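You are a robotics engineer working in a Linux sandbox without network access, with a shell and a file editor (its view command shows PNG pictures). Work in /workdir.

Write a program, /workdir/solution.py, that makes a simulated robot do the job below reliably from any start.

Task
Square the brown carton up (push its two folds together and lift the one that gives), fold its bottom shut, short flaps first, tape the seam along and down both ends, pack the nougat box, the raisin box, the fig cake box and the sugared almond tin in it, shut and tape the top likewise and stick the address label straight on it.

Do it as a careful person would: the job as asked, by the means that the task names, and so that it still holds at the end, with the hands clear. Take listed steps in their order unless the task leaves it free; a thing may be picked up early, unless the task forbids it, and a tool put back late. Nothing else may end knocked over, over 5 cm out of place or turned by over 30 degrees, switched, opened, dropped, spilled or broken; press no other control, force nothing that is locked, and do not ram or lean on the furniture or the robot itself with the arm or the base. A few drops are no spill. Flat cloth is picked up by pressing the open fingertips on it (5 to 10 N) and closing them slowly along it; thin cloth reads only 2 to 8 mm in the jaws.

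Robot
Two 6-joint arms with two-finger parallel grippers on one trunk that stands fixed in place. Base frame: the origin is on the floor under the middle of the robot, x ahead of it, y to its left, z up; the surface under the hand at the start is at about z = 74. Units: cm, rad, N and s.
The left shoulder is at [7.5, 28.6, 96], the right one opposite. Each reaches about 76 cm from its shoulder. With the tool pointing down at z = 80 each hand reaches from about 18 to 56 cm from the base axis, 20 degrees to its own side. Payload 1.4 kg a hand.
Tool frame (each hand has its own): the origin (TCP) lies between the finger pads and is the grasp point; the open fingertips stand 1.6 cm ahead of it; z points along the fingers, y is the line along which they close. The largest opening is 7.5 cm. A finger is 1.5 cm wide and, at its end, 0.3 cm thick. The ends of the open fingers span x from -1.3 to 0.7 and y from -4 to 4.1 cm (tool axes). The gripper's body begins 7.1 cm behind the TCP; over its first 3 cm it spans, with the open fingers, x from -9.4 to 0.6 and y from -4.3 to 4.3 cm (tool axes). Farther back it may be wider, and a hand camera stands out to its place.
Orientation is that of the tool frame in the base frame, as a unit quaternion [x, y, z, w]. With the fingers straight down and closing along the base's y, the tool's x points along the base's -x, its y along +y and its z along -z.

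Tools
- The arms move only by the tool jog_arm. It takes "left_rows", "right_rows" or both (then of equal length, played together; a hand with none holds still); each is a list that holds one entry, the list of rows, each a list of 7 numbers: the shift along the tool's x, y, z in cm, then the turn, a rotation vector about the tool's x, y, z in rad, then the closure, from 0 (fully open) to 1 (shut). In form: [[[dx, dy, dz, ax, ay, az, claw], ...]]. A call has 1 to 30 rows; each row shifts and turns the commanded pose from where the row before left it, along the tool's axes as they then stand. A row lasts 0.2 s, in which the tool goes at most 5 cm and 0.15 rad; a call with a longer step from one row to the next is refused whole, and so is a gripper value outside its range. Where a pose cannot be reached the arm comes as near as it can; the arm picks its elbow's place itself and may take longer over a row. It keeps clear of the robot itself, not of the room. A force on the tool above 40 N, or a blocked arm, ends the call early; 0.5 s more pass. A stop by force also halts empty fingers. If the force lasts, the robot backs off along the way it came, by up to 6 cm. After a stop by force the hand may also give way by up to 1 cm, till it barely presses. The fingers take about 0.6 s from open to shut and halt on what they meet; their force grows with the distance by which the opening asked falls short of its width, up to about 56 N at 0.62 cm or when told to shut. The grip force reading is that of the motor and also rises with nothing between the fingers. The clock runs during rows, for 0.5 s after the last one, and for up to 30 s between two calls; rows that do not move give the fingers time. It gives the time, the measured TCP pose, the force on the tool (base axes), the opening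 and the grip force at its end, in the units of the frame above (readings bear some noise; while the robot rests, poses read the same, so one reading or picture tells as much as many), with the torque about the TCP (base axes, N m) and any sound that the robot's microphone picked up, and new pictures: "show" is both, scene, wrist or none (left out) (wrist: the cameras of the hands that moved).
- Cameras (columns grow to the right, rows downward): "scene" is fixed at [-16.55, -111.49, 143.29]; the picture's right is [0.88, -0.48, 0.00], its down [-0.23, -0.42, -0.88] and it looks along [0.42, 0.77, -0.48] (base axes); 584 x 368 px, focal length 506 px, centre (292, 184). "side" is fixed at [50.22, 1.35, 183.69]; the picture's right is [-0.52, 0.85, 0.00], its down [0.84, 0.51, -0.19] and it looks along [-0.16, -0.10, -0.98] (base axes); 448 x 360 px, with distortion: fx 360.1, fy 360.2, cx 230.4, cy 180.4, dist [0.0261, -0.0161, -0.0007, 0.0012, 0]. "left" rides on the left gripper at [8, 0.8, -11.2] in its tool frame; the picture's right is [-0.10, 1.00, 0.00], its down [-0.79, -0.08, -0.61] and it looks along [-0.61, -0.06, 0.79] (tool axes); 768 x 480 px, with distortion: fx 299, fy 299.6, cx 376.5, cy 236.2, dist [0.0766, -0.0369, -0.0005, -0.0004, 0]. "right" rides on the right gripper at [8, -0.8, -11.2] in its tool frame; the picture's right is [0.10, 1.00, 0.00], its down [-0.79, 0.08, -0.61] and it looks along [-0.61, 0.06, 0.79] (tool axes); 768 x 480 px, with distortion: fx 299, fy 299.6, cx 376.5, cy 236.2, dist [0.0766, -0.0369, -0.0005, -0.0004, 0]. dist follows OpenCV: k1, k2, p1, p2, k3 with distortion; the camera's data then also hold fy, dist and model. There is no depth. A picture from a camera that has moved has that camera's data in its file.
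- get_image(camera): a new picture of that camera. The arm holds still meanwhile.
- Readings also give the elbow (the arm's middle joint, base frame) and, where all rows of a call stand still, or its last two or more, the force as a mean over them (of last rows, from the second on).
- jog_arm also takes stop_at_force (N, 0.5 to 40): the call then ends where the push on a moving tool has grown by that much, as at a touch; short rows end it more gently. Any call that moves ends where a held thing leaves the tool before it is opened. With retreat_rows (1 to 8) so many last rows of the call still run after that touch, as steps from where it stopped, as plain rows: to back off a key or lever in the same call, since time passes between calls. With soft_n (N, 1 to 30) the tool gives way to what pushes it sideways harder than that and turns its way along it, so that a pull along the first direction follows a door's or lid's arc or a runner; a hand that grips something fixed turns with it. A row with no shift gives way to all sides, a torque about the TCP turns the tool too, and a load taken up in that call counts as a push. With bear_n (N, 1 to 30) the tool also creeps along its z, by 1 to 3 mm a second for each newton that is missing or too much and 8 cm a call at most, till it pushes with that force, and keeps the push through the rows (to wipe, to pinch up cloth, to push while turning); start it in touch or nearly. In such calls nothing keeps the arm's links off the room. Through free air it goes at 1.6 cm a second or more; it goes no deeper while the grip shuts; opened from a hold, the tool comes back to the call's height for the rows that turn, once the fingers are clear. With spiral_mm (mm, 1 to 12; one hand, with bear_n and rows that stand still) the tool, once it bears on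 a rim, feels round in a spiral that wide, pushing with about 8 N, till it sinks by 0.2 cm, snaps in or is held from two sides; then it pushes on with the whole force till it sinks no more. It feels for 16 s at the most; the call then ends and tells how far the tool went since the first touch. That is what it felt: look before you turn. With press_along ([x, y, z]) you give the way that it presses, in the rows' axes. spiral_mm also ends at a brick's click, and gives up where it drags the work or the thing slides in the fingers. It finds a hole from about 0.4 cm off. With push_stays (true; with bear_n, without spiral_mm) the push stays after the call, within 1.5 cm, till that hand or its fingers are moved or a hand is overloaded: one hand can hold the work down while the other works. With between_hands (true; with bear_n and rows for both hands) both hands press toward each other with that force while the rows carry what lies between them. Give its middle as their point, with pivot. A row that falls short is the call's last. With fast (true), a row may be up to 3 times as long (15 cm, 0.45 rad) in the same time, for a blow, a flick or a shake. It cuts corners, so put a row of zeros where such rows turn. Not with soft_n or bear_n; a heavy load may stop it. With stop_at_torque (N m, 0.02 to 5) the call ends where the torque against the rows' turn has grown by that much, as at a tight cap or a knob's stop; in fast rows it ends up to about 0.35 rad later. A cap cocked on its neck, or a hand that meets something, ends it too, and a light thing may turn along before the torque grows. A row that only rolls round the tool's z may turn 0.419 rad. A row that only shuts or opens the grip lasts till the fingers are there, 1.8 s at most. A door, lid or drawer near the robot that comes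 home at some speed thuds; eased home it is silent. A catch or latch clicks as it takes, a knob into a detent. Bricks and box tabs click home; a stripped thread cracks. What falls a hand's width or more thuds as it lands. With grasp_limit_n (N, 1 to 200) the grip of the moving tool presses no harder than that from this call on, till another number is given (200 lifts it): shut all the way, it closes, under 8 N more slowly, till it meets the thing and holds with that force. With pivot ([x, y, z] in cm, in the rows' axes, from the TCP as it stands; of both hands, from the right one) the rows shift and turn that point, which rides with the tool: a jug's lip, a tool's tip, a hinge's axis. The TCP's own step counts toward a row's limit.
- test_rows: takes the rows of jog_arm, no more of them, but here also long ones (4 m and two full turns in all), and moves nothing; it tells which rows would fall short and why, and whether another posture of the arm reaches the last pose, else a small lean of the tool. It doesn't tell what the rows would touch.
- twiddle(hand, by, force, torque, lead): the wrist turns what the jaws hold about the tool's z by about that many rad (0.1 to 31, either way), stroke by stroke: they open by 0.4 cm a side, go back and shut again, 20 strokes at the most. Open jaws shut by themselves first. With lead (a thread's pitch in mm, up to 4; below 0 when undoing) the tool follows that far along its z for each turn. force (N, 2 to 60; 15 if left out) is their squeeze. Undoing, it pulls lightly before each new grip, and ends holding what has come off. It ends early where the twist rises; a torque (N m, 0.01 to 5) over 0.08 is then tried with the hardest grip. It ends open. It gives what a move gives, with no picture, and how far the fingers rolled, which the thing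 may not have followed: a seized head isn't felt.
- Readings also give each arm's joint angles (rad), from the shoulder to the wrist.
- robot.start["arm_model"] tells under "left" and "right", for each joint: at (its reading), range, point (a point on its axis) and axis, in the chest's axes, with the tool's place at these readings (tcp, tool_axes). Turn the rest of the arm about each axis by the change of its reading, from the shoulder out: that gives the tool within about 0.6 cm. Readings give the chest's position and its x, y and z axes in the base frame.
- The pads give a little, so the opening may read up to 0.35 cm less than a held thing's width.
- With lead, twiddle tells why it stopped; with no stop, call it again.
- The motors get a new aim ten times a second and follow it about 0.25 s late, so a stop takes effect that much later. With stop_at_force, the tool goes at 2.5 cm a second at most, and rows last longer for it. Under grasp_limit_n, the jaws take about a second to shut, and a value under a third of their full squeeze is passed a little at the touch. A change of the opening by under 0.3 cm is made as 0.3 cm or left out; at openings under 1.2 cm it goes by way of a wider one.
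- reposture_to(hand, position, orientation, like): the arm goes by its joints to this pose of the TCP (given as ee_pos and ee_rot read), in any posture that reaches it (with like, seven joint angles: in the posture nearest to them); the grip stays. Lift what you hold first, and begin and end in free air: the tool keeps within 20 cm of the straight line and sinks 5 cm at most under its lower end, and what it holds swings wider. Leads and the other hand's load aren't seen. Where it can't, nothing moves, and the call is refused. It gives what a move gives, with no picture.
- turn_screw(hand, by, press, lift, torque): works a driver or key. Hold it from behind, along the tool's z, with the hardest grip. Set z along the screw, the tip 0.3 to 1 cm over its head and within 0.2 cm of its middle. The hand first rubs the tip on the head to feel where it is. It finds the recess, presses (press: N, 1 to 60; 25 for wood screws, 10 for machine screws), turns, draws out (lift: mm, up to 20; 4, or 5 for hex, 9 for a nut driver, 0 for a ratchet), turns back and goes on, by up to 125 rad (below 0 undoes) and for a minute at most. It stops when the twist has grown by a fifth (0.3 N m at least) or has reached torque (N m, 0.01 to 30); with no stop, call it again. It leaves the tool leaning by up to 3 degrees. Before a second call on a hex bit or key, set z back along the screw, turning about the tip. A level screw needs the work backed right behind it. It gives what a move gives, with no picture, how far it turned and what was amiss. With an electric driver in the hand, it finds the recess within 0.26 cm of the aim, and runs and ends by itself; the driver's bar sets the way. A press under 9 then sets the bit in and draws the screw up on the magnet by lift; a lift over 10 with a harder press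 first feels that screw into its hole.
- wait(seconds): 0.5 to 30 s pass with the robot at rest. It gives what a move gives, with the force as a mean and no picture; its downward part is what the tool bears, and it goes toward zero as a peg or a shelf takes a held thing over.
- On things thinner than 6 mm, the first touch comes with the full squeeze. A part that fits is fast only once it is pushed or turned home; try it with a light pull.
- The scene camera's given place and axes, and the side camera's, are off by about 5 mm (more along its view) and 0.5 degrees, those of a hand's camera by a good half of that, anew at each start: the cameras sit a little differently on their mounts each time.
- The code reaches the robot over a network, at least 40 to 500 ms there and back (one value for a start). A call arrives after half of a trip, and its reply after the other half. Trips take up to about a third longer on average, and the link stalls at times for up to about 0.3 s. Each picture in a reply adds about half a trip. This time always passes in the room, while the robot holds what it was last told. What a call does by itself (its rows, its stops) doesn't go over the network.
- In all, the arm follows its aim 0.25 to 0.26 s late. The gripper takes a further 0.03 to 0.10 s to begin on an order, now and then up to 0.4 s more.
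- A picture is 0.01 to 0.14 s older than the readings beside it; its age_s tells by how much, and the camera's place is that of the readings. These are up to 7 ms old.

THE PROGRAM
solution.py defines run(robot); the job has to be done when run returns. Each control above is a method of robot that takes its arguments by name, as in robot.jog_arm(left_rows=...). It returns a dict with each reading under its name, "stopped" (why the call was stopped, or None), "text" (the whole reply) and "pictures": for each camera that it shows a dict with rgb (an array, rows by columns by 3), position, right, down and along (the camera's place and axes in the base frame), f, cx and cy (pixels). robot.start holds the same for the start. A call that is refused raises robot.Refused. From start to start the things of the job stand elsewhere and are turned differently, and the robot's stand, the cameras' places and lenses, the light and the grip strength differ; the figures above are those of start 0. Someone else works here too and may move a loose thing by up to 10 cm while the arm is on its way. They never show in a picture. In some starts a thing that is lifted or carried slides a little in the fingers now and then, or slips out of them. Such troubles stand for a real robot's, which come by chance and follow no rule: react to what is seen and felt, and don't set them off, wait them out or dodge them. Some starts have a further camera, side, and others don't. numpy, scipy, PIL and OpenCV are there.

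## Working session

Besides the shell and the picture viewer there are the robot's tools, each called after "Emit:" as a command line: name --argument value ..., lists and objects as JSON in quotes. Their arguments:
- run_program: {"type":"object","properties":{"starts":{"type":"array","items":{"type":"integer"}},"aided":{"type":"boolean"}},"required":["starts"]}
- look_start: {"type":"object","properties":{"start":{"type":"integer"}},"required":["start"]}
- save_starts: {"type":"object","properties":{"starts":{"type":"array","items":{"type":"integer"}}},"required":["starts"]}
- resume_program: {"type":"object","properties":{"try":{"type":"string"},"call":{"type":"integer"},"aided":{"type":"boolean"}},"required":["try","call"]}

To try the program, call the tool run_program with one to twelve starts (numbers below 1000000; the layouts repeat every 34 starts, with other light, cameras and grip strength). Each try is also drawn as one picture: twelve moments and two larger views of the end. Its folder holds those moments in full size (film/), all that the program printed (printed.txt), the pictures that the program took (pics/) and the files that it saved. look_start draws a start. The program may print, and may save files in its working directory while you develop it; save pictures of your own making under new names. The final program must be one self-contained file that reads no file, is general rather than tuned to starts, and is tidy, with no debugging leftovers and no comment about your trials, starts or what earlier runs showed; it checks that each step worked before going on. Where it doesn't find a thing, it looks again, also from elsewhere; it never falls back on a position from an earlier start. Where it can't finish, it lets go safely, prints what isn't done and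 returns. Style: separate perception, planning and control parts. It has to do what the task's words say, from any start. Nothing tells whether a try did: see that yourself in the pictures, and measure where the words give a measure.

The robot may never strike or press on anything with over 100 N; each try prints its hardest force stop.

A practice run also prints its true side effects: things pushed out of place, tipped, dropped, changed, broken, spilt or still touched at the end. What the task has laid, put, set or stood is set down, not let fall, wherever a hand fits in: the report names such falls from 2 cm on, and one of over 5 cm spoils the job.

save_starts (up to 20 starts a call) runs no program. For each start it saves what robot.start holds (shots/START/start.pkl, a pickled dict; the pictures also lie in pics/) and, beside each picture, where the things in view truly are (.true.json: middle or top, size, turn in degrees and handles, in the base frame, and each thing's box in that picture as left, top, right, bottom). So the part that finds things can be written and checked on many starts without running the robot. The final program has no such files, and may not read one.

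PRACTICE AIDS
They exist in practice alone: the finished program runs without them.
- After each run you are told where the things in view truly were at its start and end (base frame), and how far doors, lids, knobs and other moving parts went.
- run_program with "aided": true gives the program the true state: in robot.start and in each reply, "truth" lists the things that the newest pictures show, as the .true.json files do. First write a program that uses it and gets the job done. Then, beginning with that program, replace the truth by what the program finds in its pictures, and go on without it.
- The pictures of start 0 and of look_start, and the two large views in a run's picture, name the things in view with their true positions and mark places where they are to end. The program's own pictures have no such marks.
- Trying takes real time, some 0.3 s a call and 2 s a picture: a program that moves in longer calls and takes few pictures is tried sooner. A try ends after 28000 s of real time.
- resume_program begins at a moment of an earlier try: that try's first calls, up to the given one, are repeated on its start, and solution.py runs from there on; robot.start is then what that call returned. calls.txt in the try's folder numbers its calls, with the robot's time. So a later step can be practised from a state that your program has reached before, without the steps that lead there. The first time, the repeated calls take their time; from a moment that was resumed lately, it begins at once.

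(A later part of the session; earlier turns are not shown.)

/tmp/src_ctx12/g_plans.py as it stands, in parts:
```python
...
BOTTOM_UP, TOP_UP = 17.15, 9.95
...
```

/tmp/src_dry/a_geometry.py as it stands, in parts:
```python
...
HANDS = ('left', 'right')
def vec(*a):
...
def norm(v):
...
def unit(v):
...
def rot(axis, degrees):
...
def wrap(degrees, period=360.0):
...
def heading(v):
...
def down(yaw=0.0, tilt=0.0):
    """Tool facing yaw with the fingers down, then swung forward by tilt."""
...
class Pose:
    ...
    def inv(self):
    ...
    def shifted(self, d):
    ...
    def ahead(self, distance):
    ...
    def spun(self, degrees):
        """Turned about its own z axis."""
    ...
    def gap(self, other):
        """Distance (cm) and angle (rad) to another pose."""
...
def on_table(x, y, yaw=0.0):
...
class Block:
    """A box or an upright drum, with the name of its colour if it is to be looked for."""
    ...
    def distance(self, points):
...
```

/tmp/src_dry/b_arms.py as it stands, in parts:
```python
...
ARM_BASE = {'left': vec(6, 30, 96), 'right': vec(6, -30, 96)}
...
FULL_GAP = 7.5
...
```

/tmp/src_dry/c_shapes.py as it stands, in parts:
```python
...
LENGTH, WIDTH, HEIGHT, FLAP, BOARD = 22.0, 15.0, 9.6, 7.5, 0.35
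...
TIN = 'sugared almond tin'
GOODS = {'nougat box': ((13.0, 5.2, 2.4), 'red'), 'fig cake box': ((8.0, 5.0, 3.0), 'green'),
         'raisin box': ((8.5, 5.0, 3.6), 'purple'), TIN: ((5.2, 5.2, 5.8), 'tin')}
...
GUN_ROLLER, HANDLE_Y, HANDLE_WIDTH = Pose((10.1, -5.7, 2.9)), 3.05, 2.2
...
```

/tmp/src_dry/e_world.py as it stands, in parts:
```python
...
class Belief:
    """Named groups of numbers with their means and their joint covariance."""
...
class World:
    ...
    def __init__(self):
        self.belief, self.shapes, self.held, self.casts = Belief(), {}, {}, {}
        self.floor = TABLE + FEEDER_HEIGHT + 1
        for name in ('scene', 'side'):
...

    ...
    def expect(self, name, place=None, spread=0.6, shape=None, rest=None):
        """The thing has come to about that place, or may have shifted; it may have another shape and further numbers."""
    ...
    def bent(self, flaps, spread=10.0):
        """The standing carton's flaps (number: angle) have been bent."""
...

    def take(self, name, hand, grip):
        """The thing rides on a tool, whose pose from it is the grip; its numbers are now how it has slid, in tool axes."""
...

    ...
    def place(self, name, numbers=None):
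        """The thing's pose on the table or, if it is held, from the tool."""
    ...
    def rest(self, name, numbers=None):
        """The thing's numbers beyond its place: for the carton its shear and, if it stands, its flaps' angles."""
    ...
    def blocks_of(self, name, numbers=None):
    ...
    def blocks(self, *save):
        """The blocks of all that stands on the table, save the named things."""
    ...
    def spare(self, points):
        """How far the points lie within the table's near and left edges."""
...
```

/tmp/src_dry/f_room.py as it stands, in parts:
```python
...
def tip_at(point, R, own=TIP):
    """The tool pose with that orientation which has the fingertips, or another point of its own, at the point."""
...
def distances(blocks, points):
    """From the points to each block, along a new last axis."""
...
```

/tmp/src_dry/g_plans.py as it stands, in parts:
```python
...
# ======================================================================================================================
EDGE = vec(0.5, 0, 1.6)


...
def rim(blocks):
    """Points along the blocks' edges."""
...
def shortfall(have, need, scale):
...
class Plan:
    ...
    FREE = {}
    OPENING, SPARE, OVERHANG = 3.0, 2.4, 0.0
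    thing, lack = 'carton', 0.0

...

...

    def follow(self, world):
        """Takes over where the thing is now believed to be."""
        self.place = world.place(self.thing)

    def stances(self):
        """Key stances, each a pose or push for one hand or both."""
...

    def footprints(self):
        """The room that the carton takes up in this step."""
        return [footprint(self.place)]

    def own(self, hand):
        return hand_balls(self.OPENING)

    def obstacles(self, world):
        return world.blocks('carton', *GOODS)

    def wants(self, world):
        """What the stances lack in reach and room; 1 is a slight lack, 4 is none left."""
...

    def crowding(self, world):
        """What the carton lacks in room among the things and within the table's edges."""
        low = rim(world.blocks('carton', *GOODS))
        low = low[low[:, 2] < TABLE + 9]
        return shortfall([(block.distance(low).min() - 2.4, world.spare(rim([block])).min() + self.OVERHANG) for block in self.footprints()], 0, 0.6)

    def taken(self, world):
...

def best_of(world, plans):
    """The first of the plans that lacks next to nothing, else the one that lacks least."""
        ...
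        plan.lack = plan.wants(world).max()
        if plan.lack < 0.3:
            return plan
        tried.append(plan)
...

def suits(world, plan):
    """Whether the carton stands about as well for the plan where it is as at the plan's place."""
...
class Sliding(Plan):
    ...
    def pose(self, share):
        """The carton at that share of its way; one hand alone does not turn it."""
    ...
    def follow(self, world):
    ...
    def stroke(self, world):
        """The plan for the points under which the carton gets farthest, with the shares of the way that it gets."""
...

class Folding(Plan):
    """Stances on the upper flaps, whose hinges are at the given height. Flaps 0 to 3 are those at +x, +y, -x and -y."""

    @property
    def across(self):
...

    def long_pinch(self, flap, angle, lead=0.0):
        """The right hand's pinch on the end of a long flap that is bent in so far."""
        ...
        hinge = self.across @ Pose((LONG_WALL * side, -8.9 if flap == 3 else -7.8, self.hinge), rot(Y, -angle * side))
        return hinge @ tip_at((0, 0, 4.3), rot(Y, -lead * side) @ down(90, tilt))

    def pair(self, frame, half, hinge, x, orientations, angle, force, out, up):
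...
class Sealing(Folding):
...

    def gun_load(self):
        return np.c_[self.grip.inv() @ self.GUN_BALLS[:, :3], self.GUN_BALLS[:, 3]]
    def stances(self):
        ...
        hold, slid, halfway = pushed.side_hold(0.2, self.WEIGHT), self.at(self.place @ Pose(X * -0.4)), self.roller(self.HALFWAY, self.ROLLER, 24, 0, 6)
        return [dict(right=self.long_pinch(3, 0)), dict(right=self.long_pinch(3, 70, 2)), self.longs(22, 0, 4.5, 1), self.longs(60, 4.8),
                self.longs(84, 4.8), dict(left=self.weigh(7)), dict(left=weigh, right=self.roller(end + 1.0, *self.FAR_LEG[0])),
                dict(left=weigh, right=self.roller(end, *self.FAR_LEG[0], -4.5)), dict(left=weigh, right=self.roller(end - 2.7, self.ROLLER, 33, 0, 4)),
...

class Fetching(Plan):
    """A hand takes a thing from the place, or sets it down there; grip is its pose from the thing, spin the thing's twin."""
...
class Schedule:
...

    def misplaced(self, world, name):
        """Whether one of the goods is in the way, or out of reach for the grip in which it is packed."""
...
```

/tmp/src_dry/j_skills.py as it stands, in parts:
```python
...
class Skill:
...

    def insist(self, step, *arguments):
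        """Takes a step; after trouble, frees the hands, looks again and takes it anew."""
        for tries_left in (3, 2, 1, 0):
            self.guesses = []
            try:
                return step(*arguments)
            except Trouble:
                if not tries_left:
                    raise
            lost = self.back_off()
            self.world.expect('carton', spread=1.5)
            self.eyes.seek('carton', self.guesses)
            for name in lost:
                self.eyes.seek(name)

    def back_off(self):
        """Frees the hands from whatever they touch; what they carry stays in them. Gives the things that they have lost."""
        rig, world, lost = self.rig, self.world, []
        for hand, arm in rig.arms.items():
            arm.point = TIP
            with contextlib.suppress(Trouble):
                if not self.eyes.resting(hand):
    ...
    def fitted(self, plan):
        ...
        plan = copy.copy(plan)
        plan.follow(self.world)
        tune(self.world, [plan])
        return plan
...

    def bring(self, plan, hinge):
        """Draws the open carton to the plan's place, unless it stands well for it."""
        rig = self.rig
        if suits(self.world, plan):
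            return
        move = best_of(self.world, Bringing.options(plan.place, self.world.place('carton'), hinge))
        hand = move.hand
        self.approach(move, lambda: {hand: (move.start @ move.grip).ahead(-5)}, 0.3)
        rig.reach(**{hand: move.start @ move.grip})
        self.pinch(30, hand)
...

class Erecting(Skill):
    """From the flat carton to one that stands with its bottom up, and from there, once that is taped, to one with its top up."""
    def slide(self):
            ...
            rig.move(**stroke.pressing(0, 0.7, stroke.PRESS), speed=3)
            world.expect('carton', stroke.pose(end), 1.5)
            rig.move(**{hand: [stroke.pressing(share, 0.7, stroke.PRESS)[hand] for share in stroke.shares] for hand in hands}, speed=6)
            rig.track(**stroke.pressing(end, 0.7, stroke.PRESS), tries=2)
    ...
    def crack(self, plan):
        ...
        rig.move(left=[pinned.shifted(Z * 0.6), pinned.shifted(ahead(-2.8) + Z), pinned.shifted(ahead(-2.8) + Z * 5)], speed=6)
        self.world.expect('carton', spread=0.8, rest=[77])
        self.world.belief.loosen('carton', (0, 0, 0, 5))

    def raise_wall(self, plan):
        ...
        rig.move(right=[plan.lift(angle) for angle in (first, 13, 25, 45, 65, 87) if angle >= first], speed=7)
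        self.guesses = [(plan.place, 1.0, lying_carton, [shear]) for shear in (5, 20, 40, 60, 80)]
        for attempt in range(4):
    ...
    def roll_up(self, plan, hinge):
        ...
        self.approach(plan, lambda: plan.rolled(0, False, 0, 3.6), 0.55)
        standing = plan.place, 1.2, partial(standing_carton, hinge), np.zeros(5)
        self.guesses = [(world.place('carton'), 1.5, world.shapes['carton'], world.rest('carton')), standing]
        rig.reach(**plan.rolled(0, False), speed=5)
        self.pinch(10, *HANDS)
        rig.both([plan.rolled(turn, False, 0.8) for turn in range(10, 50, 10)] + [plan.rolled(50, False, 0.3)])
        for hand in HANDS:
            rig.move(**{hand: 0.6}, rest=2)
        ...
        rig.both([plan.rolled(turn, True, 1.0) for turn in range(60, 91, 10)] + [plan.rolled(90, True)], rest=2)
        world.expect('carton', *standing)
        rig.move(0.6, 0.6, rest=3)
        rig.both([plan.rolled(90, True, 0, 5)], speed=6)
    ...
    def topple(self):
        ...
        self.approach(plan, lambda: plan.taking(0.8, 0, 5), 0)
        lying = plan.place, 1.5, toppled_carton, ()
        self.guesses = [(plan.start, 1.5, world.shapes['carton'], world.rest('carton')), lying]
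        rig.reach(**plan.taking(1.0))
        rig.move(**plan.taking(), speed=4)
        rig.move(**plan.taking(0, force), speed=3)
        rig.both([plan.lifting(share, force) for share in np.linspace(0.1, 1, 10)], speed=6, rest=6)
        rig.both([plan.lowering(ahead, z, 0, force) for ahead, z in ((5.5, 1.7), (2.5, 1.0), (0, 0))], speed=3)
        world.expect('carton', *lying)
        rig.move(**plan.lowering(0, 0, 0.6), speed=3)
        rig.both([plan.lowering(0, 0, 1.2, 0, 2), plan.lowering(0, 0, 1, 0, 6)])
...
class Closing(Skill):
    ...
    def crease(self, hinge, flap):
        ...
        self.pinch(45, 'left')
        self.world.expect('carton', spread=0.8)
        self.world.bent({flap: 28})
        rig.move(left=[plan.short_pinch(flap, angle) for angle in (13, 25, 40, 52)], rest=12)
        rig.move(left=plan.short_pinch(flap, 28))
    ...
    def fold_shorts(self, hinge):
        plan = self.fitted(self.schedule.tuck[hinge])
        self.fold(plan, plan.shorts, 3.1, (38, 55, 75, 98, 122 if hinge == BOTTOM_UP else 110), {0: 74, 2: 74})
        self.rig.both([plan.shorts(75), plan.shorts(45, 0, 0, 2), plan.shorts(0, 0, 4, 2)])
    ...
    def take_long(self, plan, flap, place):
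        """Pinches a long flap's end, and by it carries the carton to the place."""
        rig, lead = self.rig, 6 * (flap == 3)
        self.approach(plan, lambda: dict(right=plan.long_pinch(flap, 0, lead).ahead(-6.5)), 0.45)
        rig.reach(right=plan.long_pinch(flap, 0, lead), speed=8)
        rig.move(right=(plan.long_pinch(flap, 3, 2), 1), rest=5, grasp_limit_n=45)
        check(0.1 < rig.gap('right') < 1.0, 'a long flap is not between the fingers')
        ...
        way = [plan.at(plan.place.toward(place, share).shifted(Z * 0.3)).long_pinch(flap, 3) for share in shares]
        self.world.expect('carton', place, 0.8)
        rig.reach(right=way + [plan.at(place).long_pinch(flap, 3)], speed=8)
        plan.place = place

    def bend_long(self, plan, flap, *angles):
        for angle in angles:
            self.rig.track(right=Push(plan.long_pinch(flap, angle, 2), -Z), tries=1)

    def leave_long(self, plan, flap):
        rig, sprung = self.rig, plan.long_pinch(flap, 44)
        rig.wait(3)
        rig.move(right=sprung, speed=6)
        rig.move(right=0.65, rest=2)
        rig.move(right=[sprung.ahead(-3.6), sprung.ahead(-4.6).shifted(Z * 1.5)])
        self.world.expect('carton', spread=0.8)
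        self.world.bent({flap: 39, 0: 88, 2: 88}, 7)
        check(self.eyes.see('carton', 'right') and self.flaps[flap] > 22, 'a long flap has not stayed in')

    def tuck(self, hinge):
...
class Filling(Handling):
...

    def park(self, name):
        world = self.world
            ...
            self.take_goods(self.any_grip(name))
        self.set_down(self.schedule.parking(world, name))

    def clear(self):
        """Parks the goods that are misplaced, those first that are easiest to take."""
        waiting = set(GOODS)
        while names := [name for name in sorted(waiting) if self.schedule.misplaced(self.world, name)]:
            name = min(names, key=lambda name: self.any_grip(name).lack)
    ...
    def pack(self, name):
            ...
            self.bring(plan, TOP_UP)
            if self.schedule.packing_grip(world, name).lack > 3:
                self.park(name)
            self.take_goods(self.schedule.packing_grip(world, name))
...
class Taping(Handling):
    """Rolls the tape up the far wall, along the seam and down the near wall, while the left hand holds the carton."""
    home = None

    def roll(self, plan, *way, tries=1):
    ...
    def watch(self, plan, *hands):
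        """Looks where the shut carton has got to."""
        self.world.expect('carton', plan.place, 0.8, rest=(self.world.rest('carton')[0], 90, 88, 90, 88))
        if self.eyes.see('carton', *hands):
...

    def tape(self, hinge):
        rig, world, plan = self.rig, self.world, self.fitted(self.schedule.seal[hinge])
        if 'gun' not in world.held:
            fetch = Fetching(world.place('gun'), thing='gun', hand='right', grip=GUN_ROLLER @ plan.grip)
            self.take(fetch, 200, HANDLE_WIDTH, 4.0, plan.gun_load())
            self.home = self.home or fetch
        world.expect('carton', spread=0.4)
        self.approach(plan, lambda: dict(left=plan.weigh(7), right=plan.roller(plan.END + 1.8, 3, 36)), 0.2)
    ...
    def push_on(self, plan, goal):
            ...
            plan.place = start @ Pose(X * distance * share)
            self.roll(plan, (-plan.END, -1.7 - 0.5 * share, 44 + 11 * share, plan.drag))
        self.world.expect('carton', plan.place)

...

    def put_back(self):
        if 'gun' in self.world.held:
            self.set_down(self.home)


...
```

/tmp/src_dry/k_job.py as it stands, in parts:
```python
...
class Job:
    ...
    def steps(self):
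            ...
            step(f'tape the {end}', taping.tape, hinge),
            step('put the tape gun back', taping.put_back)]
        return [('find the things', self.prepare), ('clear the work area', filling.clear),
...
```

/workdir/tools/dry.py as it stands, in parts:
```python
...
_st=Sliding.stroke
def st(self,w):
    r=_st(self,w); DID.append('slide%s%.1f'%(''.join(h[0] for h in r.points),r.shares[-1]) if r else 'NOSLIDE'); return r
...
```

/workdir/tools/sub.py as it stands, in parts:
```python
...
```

```bash
cd /workdir && tail -n +29 /tmp/dry1.txt | cut -c1-260; sed -n '/^class Block/,/^def distances/p' src/a_geometry.py; sed -n '/^class Room/,$p' src/f_room.py
```

```text
10 sim 179 calls 70 pics 29 cpu 27 nou(30,34) rai(32,19) sug(42,38) slidelr1.0 | TROUBLE stand it bottom up: there is no way for the right hand (upend166 roll_up177 approach70)
11 sim 1126 calls 455 pics 197 cpu 38 fig(40,40) sug(40,13)!2 slidelr1.0 bring bring | leave_long272 r trunk:-0.5
12 sim 1217 calls 501 pics 209 cpu 42 fig(36,37) nou(40,26) sug(47,38)!2 rai(34,14)!3 slidelr1.0 bring nou(42,26)!2 fig(36,31) bring | take rai lack:3; leave_long272 r trunk:-0.5
13 sim 1171 calls 481 pics 203 cpu 42 fig(36,19) sug(42,40) nou(50,30) slidelr1.0 bring fig(36,18) bring | take318 l thing:0.2; leave_long272 r trunk:-0.6
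14 sim 1183 calls 483 pics 203 cpu 48 fig(41,32) nou(52,31) rai(42,22) sug(41,38)!4 slidelr1.0 bring fig(50,34) | lower324 l thing:-1.8; lower327 l thing:-2.7; take gun lack:3; take318 l thing:-1.1; leave_long272 r trunk:-0.4
15 sim 1145 calls 465 pics 200 cpu 40 fig(48,37) nou(48,20) sug(35,40) slidelr1.0 bring bring | leave_long272 r trunk:-0.5
class Block:
    """A box or an upright drum, with the name of its colour if it is to be looked for."""

    def __init__(self, pose, size, paint=None, form=BOX):
        self.pose, self.half, self.paint, self.form = pose, np.array(size, float) / 2, paint, form

    def moved(self, by):
        return Block(by @ self.pose, 2 * self.half, self.paint, self.form)

    def local(self, points):
        return (points - self.pose.p) @ self.pose.R

    def distance(self, points):
        d = abs(self.local(points)) - self.half
        return norm(np.maximum(d, 0)) + np.minimum(d.max(-1), 0)

    def entry(self, eye, points):
        """Where the rays from the eye through the points enter it, as a share of the way to them; inf if they miss."""
        normals, offsets = self.form[:2]
        start = self.local(eye) / self.half
        closing = (self.local(points) / self.half - start) @ normals.T
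        share = (offsets - normals @ start) / np.where(abs(closing) < 1e-9, 1e-9, closing)
        enter, leave = np.where(closing < -1e-9, share, 0).max(1), np.where(closing < -1e-9, np.inf, share).min(1)
        return np.where(enter < leave, enter, np.inf)
class Room:
    """The room of an arm, and of the balls that ride on its tool; postures are joint angles as they read."""

    def __init__(self, world, hand, own, blocks=(), balls=None):
        flaws = world.belief[hand]
        self.hand, self.own, self.blocks, self.others = hand, own, list(blocks), balls
        self.zeros, self.floor = flaws[:6], world.floor
        self.foot = Pose(ARM_BASE[hand] + flaws[8:], from_rotvec((*flaws[6:8], 0))) @ Pose(-ARM_BASE[hand])

    def posture(self, pose):
        """The posture for a tool pose, and its least margin to a joint's end or to full stretch once it pushes."""
        q, stretch = solve_arm(self.hand, self.foot.inv() @ pose)
        led = q - self.zeros + strain(self.hand, pose)
        return q - self.zeros, min((led - JOINT_LOW).min(), (JOINT_HIGH - led).min(), stretch)

    def balls(self, q):
        centres, radii = arm_balls(self.hand, q + self.zeros, self.own)
        return self.foot @ centres, radii

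    def trunk_gaps(self, q):
        """For each posture: the room to the trunk and to the arm's own shoulder."""
        centres, radii = arm_balls(self.hand, q, hand_balls(0))
        trunk = TRUNK.distance(centres) - radii - 1.0
        trunk[:, 0] -= 4.4
        return np.c_[trunk.min(1), (norm(centres - ARM_BASE[self.hand]) - radii - 8)[:, :-4].min(1)]

    def gaps(self, q):
        """For each posture: the room to the trunk, the shoulder, the table, each block and the other balls."""
        centres, radii = self.balls(q)
        d = [centres[..., 2:] - self.floor]
        if self.blocks:
            d.append(distances(self.blocks, centres))
        if self.others is not None:
            d.append((norm(centres[:, :, None] - self.others[0]) - self.others[1]).min(-1, keepdims=True) - 2.0)
        return np.c_[self.trunk_gaps(q), (np.concatenate(d, -1) - radii[:, None]).min(1)]

    def route(self, start, goal, spare):
        """Postures from start to goal that keep the spare room, save near ends that have less; None if none are found."""
        ends = np.array([start, goal])
        spare = np.r_[np.minimum(spare, (1.0, 1.0, 3.0)), np.full(self.gaps(ends).shape[1] - 3, spare)]
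        slack = np.minimum(self.gaps(ends) - 0.3, spare)
        weight = vec(40, 40, 30, 22, 18, 12)
        length = lambda a, b: norm((a - b) * weight)

        def advance(a, b):
            q = np.linspace(a, b, int(length(a, b) / 1.2) + 2)
            need = np.minimum(spare, (slack + 0.2 * length(q[:, None], ends)[..., None]).min(1))
            hit = np.flatnonzero((self.gaps(q) < need).any(1))
            return q[max(hit[0] - 2, 0)] if len(hit) else b

        if advance(start, goal) is goal:
            return [start, goal]
        random, trees = np.random.default_rng(1), [[[start]], [[goal]]]
        nearest = lambda tree, q: tree[length(np.array([branch[-1] for branch in tree]), q).argmin()]
        for i in range(700):
            a, b = trees if i % 2 else trees[::-1]
            q = a[random.integers(len(a))][-1] + random.normal(size=6) / weight * random.choice([2, 5, 12])
            q = np.clip(q, JOINT_LOW + vec(1, 1, 5, 1, 1, 1) * 0.1, JOINT_HIGH - 0.1)
            branch = nearest(a, q)
            q = advance(branch[-1], q)
            if length(q, branch[-1]) > 1:
                a.append(branch + [q])
                branch = nearest(b, q)
                met = advance(branch[-1], q)
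                if met is q:
                    path = a[-1] + branch[::-1]
                    return shortened(path if i % 2 else path[::-1], lambda p, q: advance(p, q) is q, random)
                if length(met, branch[-1]) > 2:
                    b.append(branch + [met])
        return None

    def paced(self, path):
        """Tool readings, a row apart, along a path of postures; slower at its ends and where there is little room."""
        q = np.concatenate([np.linspace(a, b, 24, endpoint=False) for a, b in zip(path, path[1:])] + [path[-1:]])
        poses = [tool_pose(self.hand, angles) for angles in q]
        steps = np.c_[[a.gap(b) for a, b in zip(poses, poses[1:])], abs(np.diff(q, axis=0)).max(1)] / (4, 0.135, 0.16)
        cost = np.r_[0, np.cumsum(steps.max(1) / np.clip(self.gaps(q[1:])[:, 2:].min(1) / 6, 0.35, 1) + 1e-9)]
        marks = np.cumsum(np.r_[0.5, np.ones(max(math.ceil(cost[-1]) - 1, 0)), 0.5])
        at = marks / marks[-1] * cost[-1]
        return [tool_pose(self.hand, angles) for angles in np.array([np.interp(at, cost, joint) for joint in q.T]).T]


def shortened(path, free, random):
    for _ in range(50):
        i, j = np.sort(random.uniform(0, len(path) - 1, 2))
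        a, b = (path[int(t)] + (path[int(t) + 1] - path[int(t)]) * (t % 1) for t in (i, j))
        if int(j) > int(i) and free(a, b):
            path = path[:int(i) + 1] + [a, b] + path[int(j) + 1:]
    return path
```

```bash
cd /workdir && cat > /tmp/e.py <<'E'
exec(open('/workdir/tools/sub.py').read())
G,J,Wd='src/g_plans.py','src/j_skills.py','src/e_world.py'
# history of the carton as guesses
sub(Wd,("        self.belief, self.shapes, self.held, self.casts = Belief(), {}, {}, {}\n","        self.belief, self.shapes, self.held, self.casts = Belief(), {}, {}, {}\n"),
("    def take(self, name, hand, grip):",'''    def guess(self, name):
        """The arguments of expect that bring the thing back, loosely, to what is now believed of it."""
        return self.place(name), 1.5, self.shapes[name], self.rest(name).copy()

    def take(self, name, hand, grip):'''))
cut(J,"    def insist(self, step","    def back_off(self)",'''    def insist(self, step, *arguments):
        """Takes a step; after trouble, frees the hands, looks again and takes it anew."""
        for tries_left in (3, 2, 1, 0):
            self.guesses = [self.world.guess('carton')]
            try:
                return step(*arguments)
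            except Trouble:
                if not tries_left:
                    raise
            lost = self.back_off()
            self.eyes.seek('carton', self.guesses)
            for name in lost:
                self.eyes.seek(name)

    def foresee(self, place=None, spread=0.8, flaps=(), **shape):
        """The carton is about to come to that place, with those flaps bent; after trouble it may or may not have."""
        self.world.expect('carton', place, spread, **shape)
        self.world.bent(dict(flaps))
        self.guesses.append(self.world.guess('carton'))

''')
cut(J,"    def bring(self, plan, hinge):","class Erecting",'''    def draw(self, move, width=BOARD):
        """Pinches a thing and draws it over the table to the move's place."""
        rig, hand = self.rig, move.hand
        self.approach(move, lambda: {hand: (move.start @ move.grip).ahead(-5)}, 1 - move.OPENING / FULL_GAP)
        rig.reach(**{hand: move.start @ move.grip})
        rig.grip(30, hand)
        check(abs(rig.gap(hand) / width - 1) < 0.7, f'the {move.thing} is not between the fingers')
        self.world.expect(move.thing, move.place, 1.0)
        self.guesses.append(self.world.guess('carton'))
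        rig.reach(**{hand: move.way() + [move.place @ move.grip]}, speed=7)
        rig.move(**{hand: 1 - (width + 2.6) / FULL_GAP}, rest=3)
        rig.move(**{hand: (move.place @ move.grip).ahead(-5)})

    def bring(self, plan, hinge):
        """Draws the open carton to the plan's place, unless it stands well for it."""
        if not suits(self.world, plan):
            self.draw(best_of(self.world, Bringing.options(plan.place, self.world.place('carton'), hinge)), 0.5)


''')
sub(J,("    def draw(self, move, width=BOARD):","    def draw(self, move, width):"),
("            world.expect('carton', stroke.pose(end), 1.5)\n","            self.foresee(stroke.pose(end), 1.5)\n"),
("""        self.world.expect('carton', spread=0.8, rest=[77])
""","""        self.foresee(rest=[77])
"""),
("        self.guesses = [(plan.place, 1.0, lying_carton, [shear]) for shear in (5, 20, 40, 60, 80)]","        self.guesses = [(plan.place, 1.0, lying_carton, [shear]) for shear in (5, 20, 40, 60, 80)]"),
("""        standing = plan.place, 1.2, partial(standing_carton, hinge), np.zeros(5)
        self.guesses = [(world.place('carton'), 1.5, world.shapes['carton'], world.rest('carton')), standing]
""",""),
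("""        self.pinch(10, *HANDS)
        rig.both([plan.rolled(turn, False""","""        self.pinch(10, *HANDS)
        self.foresee(plan.place, 1.2, shape=partial(standing_carton, hinge), rest=np.zeros(5))
        rig.both([plan.rolled(turn, False"""),
("        world.expect('carton', *standing)\n",""),
("""        lying = plan.place, 1.5, toppled_carton, ()
        self.guesses = [(plan.start, 1.5, world.shapes['carton'], world.rest('carton')), lying]
""",""),
("""        rig.move(**plan.taking(0, force), speed=3)
""","""        rig.move(**plan.taking(0, force), speed=3)
        self.foresee(plan.place, 1.5, shape=toppled_carton, rest=())
"""),("        world.expect('carton', *lying)\n",""),
("""        self.world.expect('carton', spread=0.8)
        self.world.bent({flap: 28})
""","""        self.foresee(flaps={flap: 28})
"""),
("""        self.world.expect('carton', spread=0.8)
        self.world.bent(rests)
""","""        self.foresee(flaps=rests)
"""),("{0: 74, 2: 74}","{0: 70, 2: 70}"),
("        self.world.expect('carton', place, 0.8)\n","        self.foresee(place)\n"),
("""        rig, lead = self.rig, 6 * (flap == 3)
        self.approach(plan, lambda: dict(right=plan.long_pinch(flap, 0, lead).ahead(-6.5)), 0.45)
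        rig.reach(right=plan.long_pinch(flap, 0, lead), speed=8)
""","""        rig = self.rig
        taking = lambda: plan.long_pinch(flap, max(self.flaps[flap] - 3, 0), 6 * (flap == 3))
        self.approach(plan, lambda: dict(right=taking().ahead(-6.5)), 0.45)
        rig.reach(right=taking(), speed=8)
"""),
("""    def bend_long(self, plan, flap, *angles):
""","""    def bend_long(self, plan, flap, *angles):
        self.foresee(flaps={flap: 37, 0: 86, 2: 86})
"""),
("""        rig, sprung = self.rig, plan.long_pinch(flap, 44)
        rig.wait(3)
        rig.move(right=sprung, speed=6)
        rig.move(right=0.65, rest=2)
        rig.move(right=[sprung.ahead(-3.6), sprung.ahead(-4.6).shifted(Z * 1.5)])
        self.world.expect('carton', spread=0.8)
        self.world.bent({flap: 39, 0: 88, 2: 88}, 7)
        check(self.eyes.see('carton', 'right') and self.flaps[flap] > 22, 'a long flap has not stayed in')
""","""        rig = self.rig
        rig.wait(3)
        rig.move(right=plan.long_pinch(flap, 42), speed=6)
        rig.move(right=0.65, rest=2)
        rig.move(right=plan.leaving(flap))
        check(self.eyes.see('carton', 'right') and self.flaps[flap] > plan.BENT, 'a long flap has not stayed in')
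"""),
("""        plan.follow(self.world)
        self.take_long(plan, 1,""","""        if self.flaps[1] > plan.BENT:
            return
        plan.follow(self.world)
        self.take_long(plan, 1,"""),
("""        plan.follow(self.world)
        self.take_long(plan, 3,""","""        if self.flaps[3] > plan.BENT:
            return
        plan.follow(self.world)
        self.take_long(plan, 3,"""),
("    home = None\n","    home = origin = None\n"),
("""        if 'gun' not in world.held:
            fetch = Fetching(world.place('gun'), thing='gun', hand='right', grip=GUN_ROLLER @ plan.grip)
            self.take(fetch, 200, HANDLE_WIDTH, 4.0, plan.gun_load())
            self.home = self.home or fetch
""","""        if 'gun' not in world.held:
            self.take_gun(plan)
"""),
("    def tape(self, hinge):",'''    def take_gun(self, plan):
        """Takes the gun up, drawing it nearer first if it lies too far off for the grip."""
        fetch = best_of(self.world, plan.gun_fetches(self.world.place('gun')), 1.5)
        if norm(fetch.place.p - self.world.place('gun').p) > 1:
            move = best_of(self.world, Drawing.options(fetch.place, self.world.place('gun')))
            self.draw(move, HANDLE_WIDTH)
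            self.origin = self.origin or move.start
        self.take(fetch, 200, HANDLE_WIDTH, 4.0, plan.gun_load())
        self.home = fetch

    def tape(self, hinge):'''),
("""    def put_back(self):
        if 'gun' in self.world.held:
            self.set_down(self.home)
""",'''    def put_back(self, hinge=TOP_UP):
        """Lays the gun down where it was taken and, after its last use, pushes it to where it was drawn from."""
        if 'gun' in self.world.held:
            self.set_down(self.home)
        if hinge == TOP_UP and self.origin and (self.origin.gap(self.world.place('gun')) > vec(2.5, 0.25)).any():
            self.draw(best_of(self.world, Drawing.options(self.origin, self.world.place('gun'))), HANDLE_WIDTH)
'''),
("    def park(self, name):","    def park(self, name, for_long=True):"),
("self.schedule.parking(world, name))","self.schedule.parking(world, name, for_long))"),
("""        while names := [name for name in sorted(waiting) if self.schedule.misplaced(self.world, name)]:""","""        while names := [name for name in sorted(waiting) if self.schedule.in_the_way(self.world, name)]:"""),
("Parks the goods that are misplaced","Parks the goods that are in the way"),
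("lack > 3:\n                self.park(name)","lack > 2.5:\n                self.park(name, for_long=False)"),
)
sub('src/k_job.py',("taping.put_back)]","taping.put_back, hinge)]"))
sub(G,("def best_of(world, plans):","def best_of(world, plans, enough=0.3):"),("        if plan.lack < 0.3:\n            return plan","        if plan.lack < enough:\n            return plan"),
("    def obstacles(self, world):\n        return world.blocks('carton', *GOODS)\n\n    def wants","    def obstacles(self, world):\n        return world.blocks(self.thing, *GOODS)\n\n    def wants"),
("""    def follow(self, world):
        self.start = world.place('carton')

    def way(self):
        return [self.start.toward""","""    def follow(self, world):
        self.start = world.place(self.thing)

    def way(self):
        return [self.start.toward"""),
("class Folding(Plan):",'''class Drawing(Bringing):
    """The right hand draws the tape gun (at start) to the place by the end of its handle."""
    OPENING, SPARE = 6.5, 1.0
    thing, hand = 'gun', 'right'

    @classmethod
    def options(cls, place, start):
        return (cls(place, start=start, grip=GUN_ROLLER @ gun_grip(tilt, -25.5)) for tilt in (45, 38, 52))

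    def footprints(self):
        return []


class Folding(Plan):'''),
("""Flaps 0 to 3 are those at +x, +y, -x and -y.\"\"\"
""","""Flaps 0 to 3 are those at +x, +y, -x and -y.\"\"\"
    BENT = 24
"""),
("def long_pinch(self, flap, angle, lead=0.0):","def long_pinch(self, flap, angle, lead=0.0, up=0.0):"),
("tip_at((0, 0, 4.3), rot(Y, -lead * side) @ down(90, tilt))\n",'''tip_at((0, 0, 4.3 + up), rot(Y, -lead * side) @ down(90, tilt))

    def leaving(self, flap):
        """The way of the opened fingers off a long flap that has sprung back."""
        return [self.long_pinch(flap, 41, 0, 1.5).ahead(-2), self.long_pinch(flap, 40, 0, 4.5).ahead(-3.6)]
'''),
("dict(right=self.long_pinch(3, 70, 2)), self.longs(22, 0, 4.5, 1), self.longs(60, 4.8),\n                self.longs(84, 4.8),",
 "dict(right=self.long_pinch(3, 70, 2)), dict(right=self.leaving(3)[-1]),\n                self.longs(22, 0, 4.5, 1), self.longs(60, 4.8), self.longs(84, 4.8),"),
("    def gun_load(self):",'''    def gun_fetches(self, place):
        """Plans for taking the gun from the place, and from ever nearer ones at which it points more away from the arm."""
        outward = unit((place.p - ARM_BASE['right']) * (1, 1, 0))
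        turn = wrap(heading(outward) - place.yaw)
        return (Fetching(place.shifted(-outward * by).spun(np.clip(turn, -4 * by, 4 * by)), thing='gun', hand='right',
                         grip=GUN_ROLLER @ self.grip) for by in (0, 2, 3, 4, 5, 6, 8, 10))

    def gun_load(self):'''),
("""        return shortfall([(block.distance(low).min() - 2.4, world.spare(rim([block])).min() + self.OVERHANG) for block in self.footprints()], 0, 0.6)
""","""        return shortfall([(block.distance(low).min() - 2.4, world.spare(rim([block])).min() + self.OVERHANG,
                           (self.LEFTMOST - rim([block])[:, 1].max()) / 4) for block in self.footprints()], 0, 0.6)
"""),("What the carton lacks in room among the things and within the table's edges.","What the carton lacks in room among the things, within the table's edges and beside the place for the goods."),
("OPENING, SPARE, OVERHANG = 3.0, 2.4, 0.0","OPENING, SPARE, OVERHANG, LEFTMOST = 3.0, 2.4, 0.0, 19.0"),
("""    def crowding(self, world):
        return np.zeros(0)


class Labelling""","""    def footprints(self):
        return []


class Labelling"""),
("""    def crowding(self, world):
        return np.zeros(0)


class Packing""","""    def footprints(self):
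        return []


class Packing"""),
("        low = rim(world.blocks('carton', *GOODS))\n","        if not self.footprints():\n            return np.zeros(0)\n        low = rim(world.blocks('carton', *GOODS))\n"),
)
s=open(G).read(); s=s[:s.index("    def misplaced(self, world, name):")]+'''    def in_the_way(self, world, name):
        return self.room(rim(world.blocks_of(name))).min() < 2.0

    def parking(self, world, name, for_long):
        """The plan for setting the thing in the hand down at a free place, if possible one from which it can be packed."""
        grip, later = world.place(name).inv(), copy.deepcopy(world)
        if for_long:
            later.expect('carton', self.pack.place, shape=partial(standing_carton, TOP_UP), rest=np.zeros(5))
        best = None
        for lack, spot in self.spots(world, name, math.degrees(math.acos(-grip.R[2, 2])), for_long):
            if best and best.lack < lack + 0.3:
                break
            put = Fetching(spot, thing=name, grip=grip)
            later.expect(name, spot, rest=())
            again = min(self.packing_grip(later, name).lack, 4 if for_long else 99)
            put.lack = max(lack, put.wants(world).max(), again * (0.35 if for_long else 1))
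            best = put if not best or put.lack < best.lack else best
        return best

    def spots(self, world, name, tilt, for_long):
        """Places for a thing that is held with that tilt, with what they lack: the best, and those toward the corner, first."""
        length, width, height = GOODS[name][0]
        grid = np.stack(np.meshgrid(np.arange(20, 66.0), np.arange(2, 62.0), np.arange(-90, 91, 30)), -1).reshape(-1, 3)
        out = grid[:, :2] - ARM_BASE['left'][:2]
        reach, askew = norm(out), abs(np.degrees(np.arctan2(out[:, 1], out[:, 0])) - grid[:, 2])
        fits = (reach > 24 + 0.2 * tilt) & (reach < 45 + 0.4 * tilt) & (askew < 95 - 1.2 * tilt)
        places = [on_table(*spot) for spot in grid[fits]]
        outline = np.array([(u * length / 2, v * width / 2, 1) for u in np.linspace(-1, 1, 5) for v in (-1, 0, 1)])
        fingers = np.array([(x, v * (width / 2 + FINGER_ROOM), 1) for x in (-2.5, 0, 2.5) for v in (-1, 1)])
        outline, fingers = (np.array([place @ points for place in places]) for points in (outline, fingers))
        others = world.blocks(name, 'carton') if for_long else world.blocks(name)
        claims = [claim(world, thing) for thing in GOODS if thing in world.shapes and thing != name]
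        lacks = [(1.5 - world.spare(outline).min(1)) / 0.5, (2 - distances(others, outline).min((1, 2))) / 0.5,
                 -distances(others, fingers).min((1, 2)) / 0.4, np.clip(reach[fits] - 44, 0, 1.2)]
        lacks += [-block.distance(outline).min(1) / 0.4 for block in claims]
        if for_long:
            lacks.append((3 - self.room(outline + Z * (height - 1)).min(1)) / 0.7)
        lacks = np.max(lacks, 0)
        order = np.argsort(lacks + (grid[fits] @ vec(1, -1, 0) * for_long + askew[fits] / 10) / 200)
        return [(lacks[i], places[i]) for i in order[:200]]
'''
s=s.replace('''class Fetching(Plan):''','''def claim(world, name):
    """The room that one of the goods needs for the fingers that take it."""
    length, width, _ = GOODS[name][0]
    size = (width + 6, width + 6, 50) if name == TIN else (length + 3, width + 2 * FINGER_ROOM, 50)
    return Block(world.place(name), size)


class Fetching(Plan):''').replace("EDGE = vec(0.5, 0, 1.6)\n","EDGE, FINGER_ROOM = vec(0.5, 0, 1.6), 3.6\n")
open(G,'w').write(s)
E
python3 /tmp/e.py; sed -n '/^class Sliding/,/^class Bringing/p;/^class Toppling/,/^class Peeling/p' src/g_plans.py
```

```text
class Sliding(Plan):
    """Fingertips press on the flat carton, at the given points of it, and slide it from start toward the place."""
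    FREE = dict(bow_x=(0, 3), bow_y=(0, 3), bow_turn=(0, 0.1))
    OPENING, OVERHANG = 0.0, 7.0
    SIZE, PRESS = (24.6, 37.4), 5.0
    points, shares = {}, np.linspace(0, 1, 9)[1:-1]

    def pose(self, share):
        """The carton at that share of its way; one hand alone does not turn it."""
        bow, turn = 4 * share * (1 - share), wrap(self.place.yaw - self.start.yaw) * (len(self.points) != 1)
        x, y, _ = self.start.toward(self.place, share).p + bow * vec(self.bow_x, self.bow_y, 0)
        return on_table(x, y, self.start.yaw + turn * (share + bow * self.bow_turn))

    def follow(self, world):
        self.start = world.place('carton')

    def pressing(self, share, z=0.7, force=0.0):
        stance = {}
        for hand, point in self.points.items():
            side, at = (1 if hand == 'left' else -1), self.pose(share) @ vec(*point, z)
            out, way = at - ARM_BASE[hand], self.pose(share + 0.02) @ vec(*point, z) - at
            own = vec(-0.25, 0.3 * side, 1.6)
            R = rot(Z, heading(out)) @ rot(Y, -np.interp(norm(out[:2]), (44, 68), (22, 54))) @ down(-90 * side)
            stance[hand] = Push(tip_at(at, R, own), force * (0.35 * unit(way) - Z), own)
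        return stance

    def stances(self):
        return [self.pressing(share, 0.7, self.PRESS) for share in self.shares] if self.points else []

    def footprints(self):
        return [footprint(self.pose(share), *self.SIZE) for share in self.shares if 0 < share < 1]

    def stroke(self, world):
        """The plan for the points under which the carton gets farthest, with the shares of the way that it gets."""
        ring = [vec(x, y) for x in (-9, 0, 9) for y in (-15, -7, 7, 15) if x or abs(y) > 7]
        leftward = lambda point: (self.start.R[:2, :2] @ point)[1]
        options = [dict(left=point, right=-point) for point in sorted(ring, key=leftward, reverse=True) if leftward(point) > 0]
        options += [{hand: vec(0, 0)} for hand in HANDS]
        worst, turn, strokes = max(tune(world, [self]) + 0.5, 3.0), abs(wrap(self.place.yaw - self.start.yaw)), []
        for points in options:
            stroke, gone, lacks = copy.copy(self), [], []
            stroke.points = points
            for share in np.linspace(0, 1, 9):
                stroke.shares = [share]
                tips = np.array([push @ push.own for push in stroke.pressing(share).values()])
                lacks.append(np.r_[stroke.wants(world), shortfall(world.spare(tips), 3, 0.5)].max())
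                if lacks[-1] > worst:
                    break
                gone.append(share)
            stroke.shares = gone
            if len(gone) > 1:
                useful = len(points) == 2 or norm(self.place.p - self.start.p) > 2.5
                strokes.append((gone[-1] * (1 if len(points) == 2 else 0.4 if turn > 3 else 1.1) * useful - 0.02 * max(lacks[:len(gone)]), stroke))
        return max(strokes, key=lambda scored: scored[0])[1] if strokes else None


class Squaring(Plan):
    """The left fingers pin a flap of the flat carton's lower side; the right ones push the right fold in and lift it."""
    FREE = dict(rim_tilt=(55, 3), pin_tilt=(42, 3), lift_tilt=(8, 7), left_tilt=(69, 3), right_tilt=(69, 3))
    OPENING = 0.0
    # The wall's angle; then the pushes toward the hinge and across the wall, the radius, the fingers' lean and their x.
    CRACK = np.array([(0, 2.5, 0, 15.2, 24, -4), (5, 3, 1, 15.2, 28, -4), (12, 3, 1, 15.2, 36, -4),
                      (25, 2.5, 1, 15.2, 52, -4), (32, 2, 1, 14.9, 55, -3.6)])
    LIFT = np.array([(5, 0, 0, 14.6, 32, -4), (13, 1.5, 1, 14.1, 42, -4), (25, 1, 1, 13.8, 54, -4), (45, 0.5, 1, 13.4, 60, -3),
                     (65, 0, 1, 12.7, 60, 0.5), (87, 0, 1, 11.7, 54, 4), (138, 0, 1, 11.7, 34, 4)])
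    LOWER_TIP, LEFT_TIP, RIGHT_TIP = vec(-0.25, -FULL_GAP / 2, 1.6), vec(-0.25, 0.3, 1.6), vec(-0.25, -0.3, 1.6)

    @property
    def fold(self):
        """On the table under the lower side's right fold, at the bottom flaps' hinge."""
        return self.place @ Pose((-HEIGHT / 2, -3.5, 0))

    def follow(self, world):
        super().follow(world)
        self.opened = 90 - next(iter(world.rest('carton')), 88)

    def rim(self, x, z):
        """The open jaws' lower finger, which is thin enough for the rim that the lower flap shows beyond the upper one."""
        return self.fold @ tip_at((x, 14.5, z), rot(Y, -self.rim_tilt) @ down(-90), self.LOWER_TIP)

    def pin(self, x, z):
        return self.fold @ tip_at((x, 9, z), rot(Y, -self.pin_tilt) @ down(-90), self.LEFT_TIP)

    def edge(self, y, z, lean=24, x=-4):
        return self.fold @ tip_at((x, y, z), rot(X, lean) @ down(0, self.lift_tilt), self.RIGHT_TIP)

    def lift(self, angle, force=1.0, felt=(-15.3, 0.3), table=LIFT):
        """The right hand with the wall raised so far; felt is the y and z at which it would meet the flat fold."""
        inward, across, radius, lean, x = (np.interp(angle, table[:, 0], column) for column in table.T[1:])
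        c, s = cos_sin(angle)
        pose = self.edge(felt[0] + 15.2 - radius * c, felt[1] + radius * s, lean, x)
        return Push(pose, force * self.fold.R @ (vec(0, s, c) * across + vec(0, c, -s) * inward), self.RIGHT_TIP)

    def under(self, angle):
        """The right hand beside the wall that stands so far up."""
        return self.lift(max(min(angle, 87) - 9, 5), 0, (-17.2, 0.3))

    def stances(self):
        pinned = Push(self.pin(-6, 0.7), -9 * Z, self.LEFT_TIP)
        sequel = Upending(start=self.fold @ Pose((HEIGHT / 2 + 0.8, LENGTH / 2, 0)), left_tilt=self.left_tilt, right_tilt=self.right_tilt)
        return [dict(left=self.rim(-9, 0.2), right=self.edge(-17.5, 0.3)), dict(left=self.pin(-9, 1.5), right=self.under(13)),
                *sequel.first_stances(), *(dict(left=pinned, right=self.lift(angle)) for angle in (13, 25, 45, 87, 138))]

    def footprints(self):
        return [footprint(self.place @ Pose((0.2, 3.9, 0)), 23, 42.8), footprint(self.fold @ Pose((-9, 12, 0)), 3, 8)]


class Upending(Plan):
    """Both hands pinch the side flaps of the lying carton (at start, x away from its mouth) and roll it onto its far end."""
    FREE = dict(left_tilt=(69, 3), right_tilt=(69, 3), left_retilt=(60, 6), right_retilt=(60, 4))
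    HALF, DEPTH, GRIP, LEAN, TURN = SHORT_WALL, 22.3, 6.2, 0, -90
    OPENING = 3.4

    @property
    def mouth(self):
        return self.start @ Pose(X * -10)

    @property
    def end(self):
        return self.place.spun(self.TURN) @ Pose(X * (self.GRIP + self.HALF - LONG_WALL - SHORT_WALL + BOARD / 2))

    def rolled(self, turn, second, lift=0.0, back=0.0):
        """The hands with the carton rolled so far, in their first grip or in their second, which they take at 50 degrees."""
        c, s = cos_sin(turn)
        under = self.mouth.toward(self.end, np.interp(turn, (0, 50, 90), (0, 0.5, 1))) if turn else self.mouth
        tilts = (self.left_retilt + 50, self.right_retilt + 50) if second else (self.left_tilt, self.right_tilt)
        return {hand: (under @ tip_at((0, side * self.HALF, self.DEPTH * s + self.GRIP * c + lift),
                                      rot(Y, turn - tilt) @ rot(X, -side * self.LEAN) @ down())).ahead(-back)
                for hand, side, tilt in zip(HANDS, (1, -1), tilts)}

    def follow(self, world):
        shear = math.radians(world.rest('carton')[0])
        self.start = world.place('carton') @ Pose((0.8, WIDTH / 2 - (self.GRIP - BOARD) * math.tan(shear), 0))

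    def first_stances(self):
        return [self.rolled(0, False, 0, 3.6)]

    def stances(self):
        return [*self.first_stances(), self.rolled(50, False), self.rolled(50, True), self.rolled(90, True, 1), self.rolled(90, True, 0, 5)]


class Righting(Upending):
    """The same for the carton that lies on a short wall with its bottom shut."""
    FREE = dict(Upending.FREE, left_tilt=(60, 4), right_tilt=(60, 4))
    HALF, DEPTH, GRIP, LEAN, TURN = LONG_WALL, 15.2, 11.0, 9, 0

    def follow(self, world):
        self.start = world.place('carton')


class Bringing(Plan):
class Toppling(Plan):
    """The open jaws' outer pads squeeze the upturned carton (at start) near its near end and lift it; it swings onto its far wall."""
    FREE = dict(first_tilt=(68, 4), last_tilt=(20, 7))
    OPENING = FULL_GAP
    INSET, GRIP = 3.0, 12.5

    @classmethod
    def starting(cls, start):
        return cls(start=start)

    def follow(self, world):
        self.start = world.place('carton')

    def hands(self, frame, share, out=0.0, force=0.0, back=0.0):
        R = rot(Y, -self.first_tilt - (self.last_tilt - self.first_tilt) * share)
        stance = {}
        for hand, side in zip(HANDS, (1, -1)):
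            own = vec(-0.25, 3.75 * side, 1.5)
            pose = frame @ tip_at(Y * side * (LONG_WALL + BOARD / 2 + out), R @ rot(X, -42 * side) @ down(), own)
            stance[hand] = Push(pose.ahead(-back), -frame.R[:, 1] * side * force, own)
        return stance

    def taking(self, *how):
        return self.hands(self.start @ Pose((self.INSET - SHORT_WALL - BOARD / 2, 0, self.GRIP)), 0, *how)

    def hanging(self, share, ahead, z, *how):
        """On the way to, or at, the place where the carton is to lie."""
        under = (self.start @ Pose(X * (self.INSET - SHORT_WALL - BOARD / 2))).toward(self.place @ Pose(X * (ahead - 1.3)), share)
        return self.hands(under.shifted(Z * z), share, *how)

    def lifting(self, share, force):
        top = math.hypot(2 * SHORT_WALL + BOARD - self.INSET, self.GRIP) + 2.0
        return self.hanging(share, 5.5, self.GRIP + (top - self.GRIP) * share, 0, force)

    def lowering(self, ahead, z, *how):
        return self.hanging(1, ahead, 2 * SHORT_WALL + BOARD - self.INSET + z, *how)

    def first_stances(self):
        return [self.taking(0.8, 0, 5), self.taking(0, 6)]

    def stances(self):
        sequel = Righting(start=self.place)
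        return [*self.first_stances(), self.lifting(0.5, 6), self.lifting(1, 6), self.lowering(0, 0, 0, 6), self.lowering(0, 0, 1, 0, 6),
                *sequel.first_stances()]

    def footprints(self):
        return [footprint(self.place @ Pose(X * -3.6), 17.4), footprint(self.place @ Pose(X * 4), 20)]


def label_pinch(x, z, tilt=68):
    return tip_at((x, 0, z), down(0, tilt) @ rot(Z, 90))


class Peeling(Plan):
```

```bash
cd /workdir && python3 - <<'E'
exec(open('/workdir/tools/sub.py').read())
sub('src/j_skills.py',("        self.world.expect('carton', plan.place, 0.8, rest=(self.world.rest('carton')[0], 90, 88, 90, 88))","        self.foresee(plan.place, rest=(self.world.rest('carton')[0], 90, 88, 90, 88))"),
("plan.drag))\n        self.world.expect('carton', plan.place)","plan.drag))\n        self.foresee(plan.place)"))
sub('tools/dry.py',("def st(self,w):","_dr=Skill.draw\ndef dr(self,move,width):\n    CUR[:]=[move.thing]\n    if move.thing=='gun': DID.append('draw%.0f/%.0f!%.0f'%(move.start.gap(move.place)[0],57*move.start.gap(move.place)[1],move.lack))\n    _dr(self,move,width)\nSkill.draw=dr\ndef st(self,w):"))
E
(python3 tools/dry.py "[17,24,23]" > /tmp/d1.txt 2>&1 &); python3 tools/dry.py "[10]" v | cut -c1-300; python3 tools/dry.py "[18,27]"; sleep 20; cat /tmp/d1.txt
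```

```text
{'square': '47 -20 -15 !1.9', 'upend': '41 -4 64 !0.0', 'topple': '49 -4 -0 !0.4', 'right': '44 -5 10 !0.2', 'pack': '40 -2 55 !0.0', 'slide': '47 -20 -15 !0.0'}
   find the things                      sim   5 cpu 11.4
   clear the work area                  sim  50 cpu 2.9
   square the carton up                 sim  90 cpu 1.9
     no route right 5 3.1s q [-0.36  0.51  1.99  0.53  1.03 -0.05] [ 0.78  0.22  2.93 -0.89 -0.93 -0.59] gaps [11.69 13.26 10.28  1.98 22.58] [0.87 7.28 2.69 1.27 7.38]
     no route right 3 3.1s q [-0.36  0.51  1.99  0.53  1.03 -0.05] [ 0.78  0.22  2.93 -0.89 -0.93 -0.59] gaps [11.69 13.26 10.28  1.98 22.58] [0.87 7.28 2.69 1.27 7.38]
     no route right 1.5 3.2s q [-0.36  0.51  1.99  0.53  1.03 -0.05] [ 0.78  0.22  2.93 -0.89 -0.93 -0.59] gaps [11.69 13.26 10.28  1.98 22.58] [0.87 7.28 2.69 1.27 7.38]
     no route right 0.6 3.6s q [-0.36  0.51  1.99  0.53  1.03 -0.05] [ 0.78  0.22  2.93 -0.89 -0.93 -0.59] gaps [11.69 13.26 10.28  1.98 22.58] [0.87 7.28 2.69 1.27 7.38]
10 sim 151 calls 57 pics 26 cpu 30 nou(33,41) sug(45,41) slidelr1.0 | TROUBLE stand it bottom up: there is no way for the right hand (upend174 roll_up185 approach75)
18 sim 1229 calls 512 pics 212 cpu 52 fig(41,36) rai(42,25) nou(52,22)!2 sug(50,35) slidelr1.0 draw2/8!0 bring nou(47,19)!4 fig(40,35) rai(43,20) | take nou lack:3
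27 sim 1210 calls 503 pics 212 cpu 42 fig(36,31) nou(38,22) rai(49,28) sug(48,16) slidelr1.0 draw4/16!0 bring nou(38,17) bring draw4/16!0 | 
17 sim 56 calls 26 pics 6 cpu 14 fig(36,36) rai(36,27) | take nou lack:7; TROUBLE clear the work area: the left hand cannot reach its place (clear369 park361 take_goods351 take317 approach75)
24 sim 1212 calls 499 pics 209 cpu 46 fig(41,36) sug(50,33) slidelr1.0 draw6/24!0 bring nou(56,26) fig(40,33) rai(41,27) draw6/24!0 | take324 l thing:-0.6
23 sim 1117 calls 464 pics 199 cpu 61 fig(31,31) rai(31,22) sug(40,31) slidelr1.0 draw2/8!0 bring nou(45,23) bring | TROUBLE take the label: there is no way for the left hand (peel526 approach75)
```

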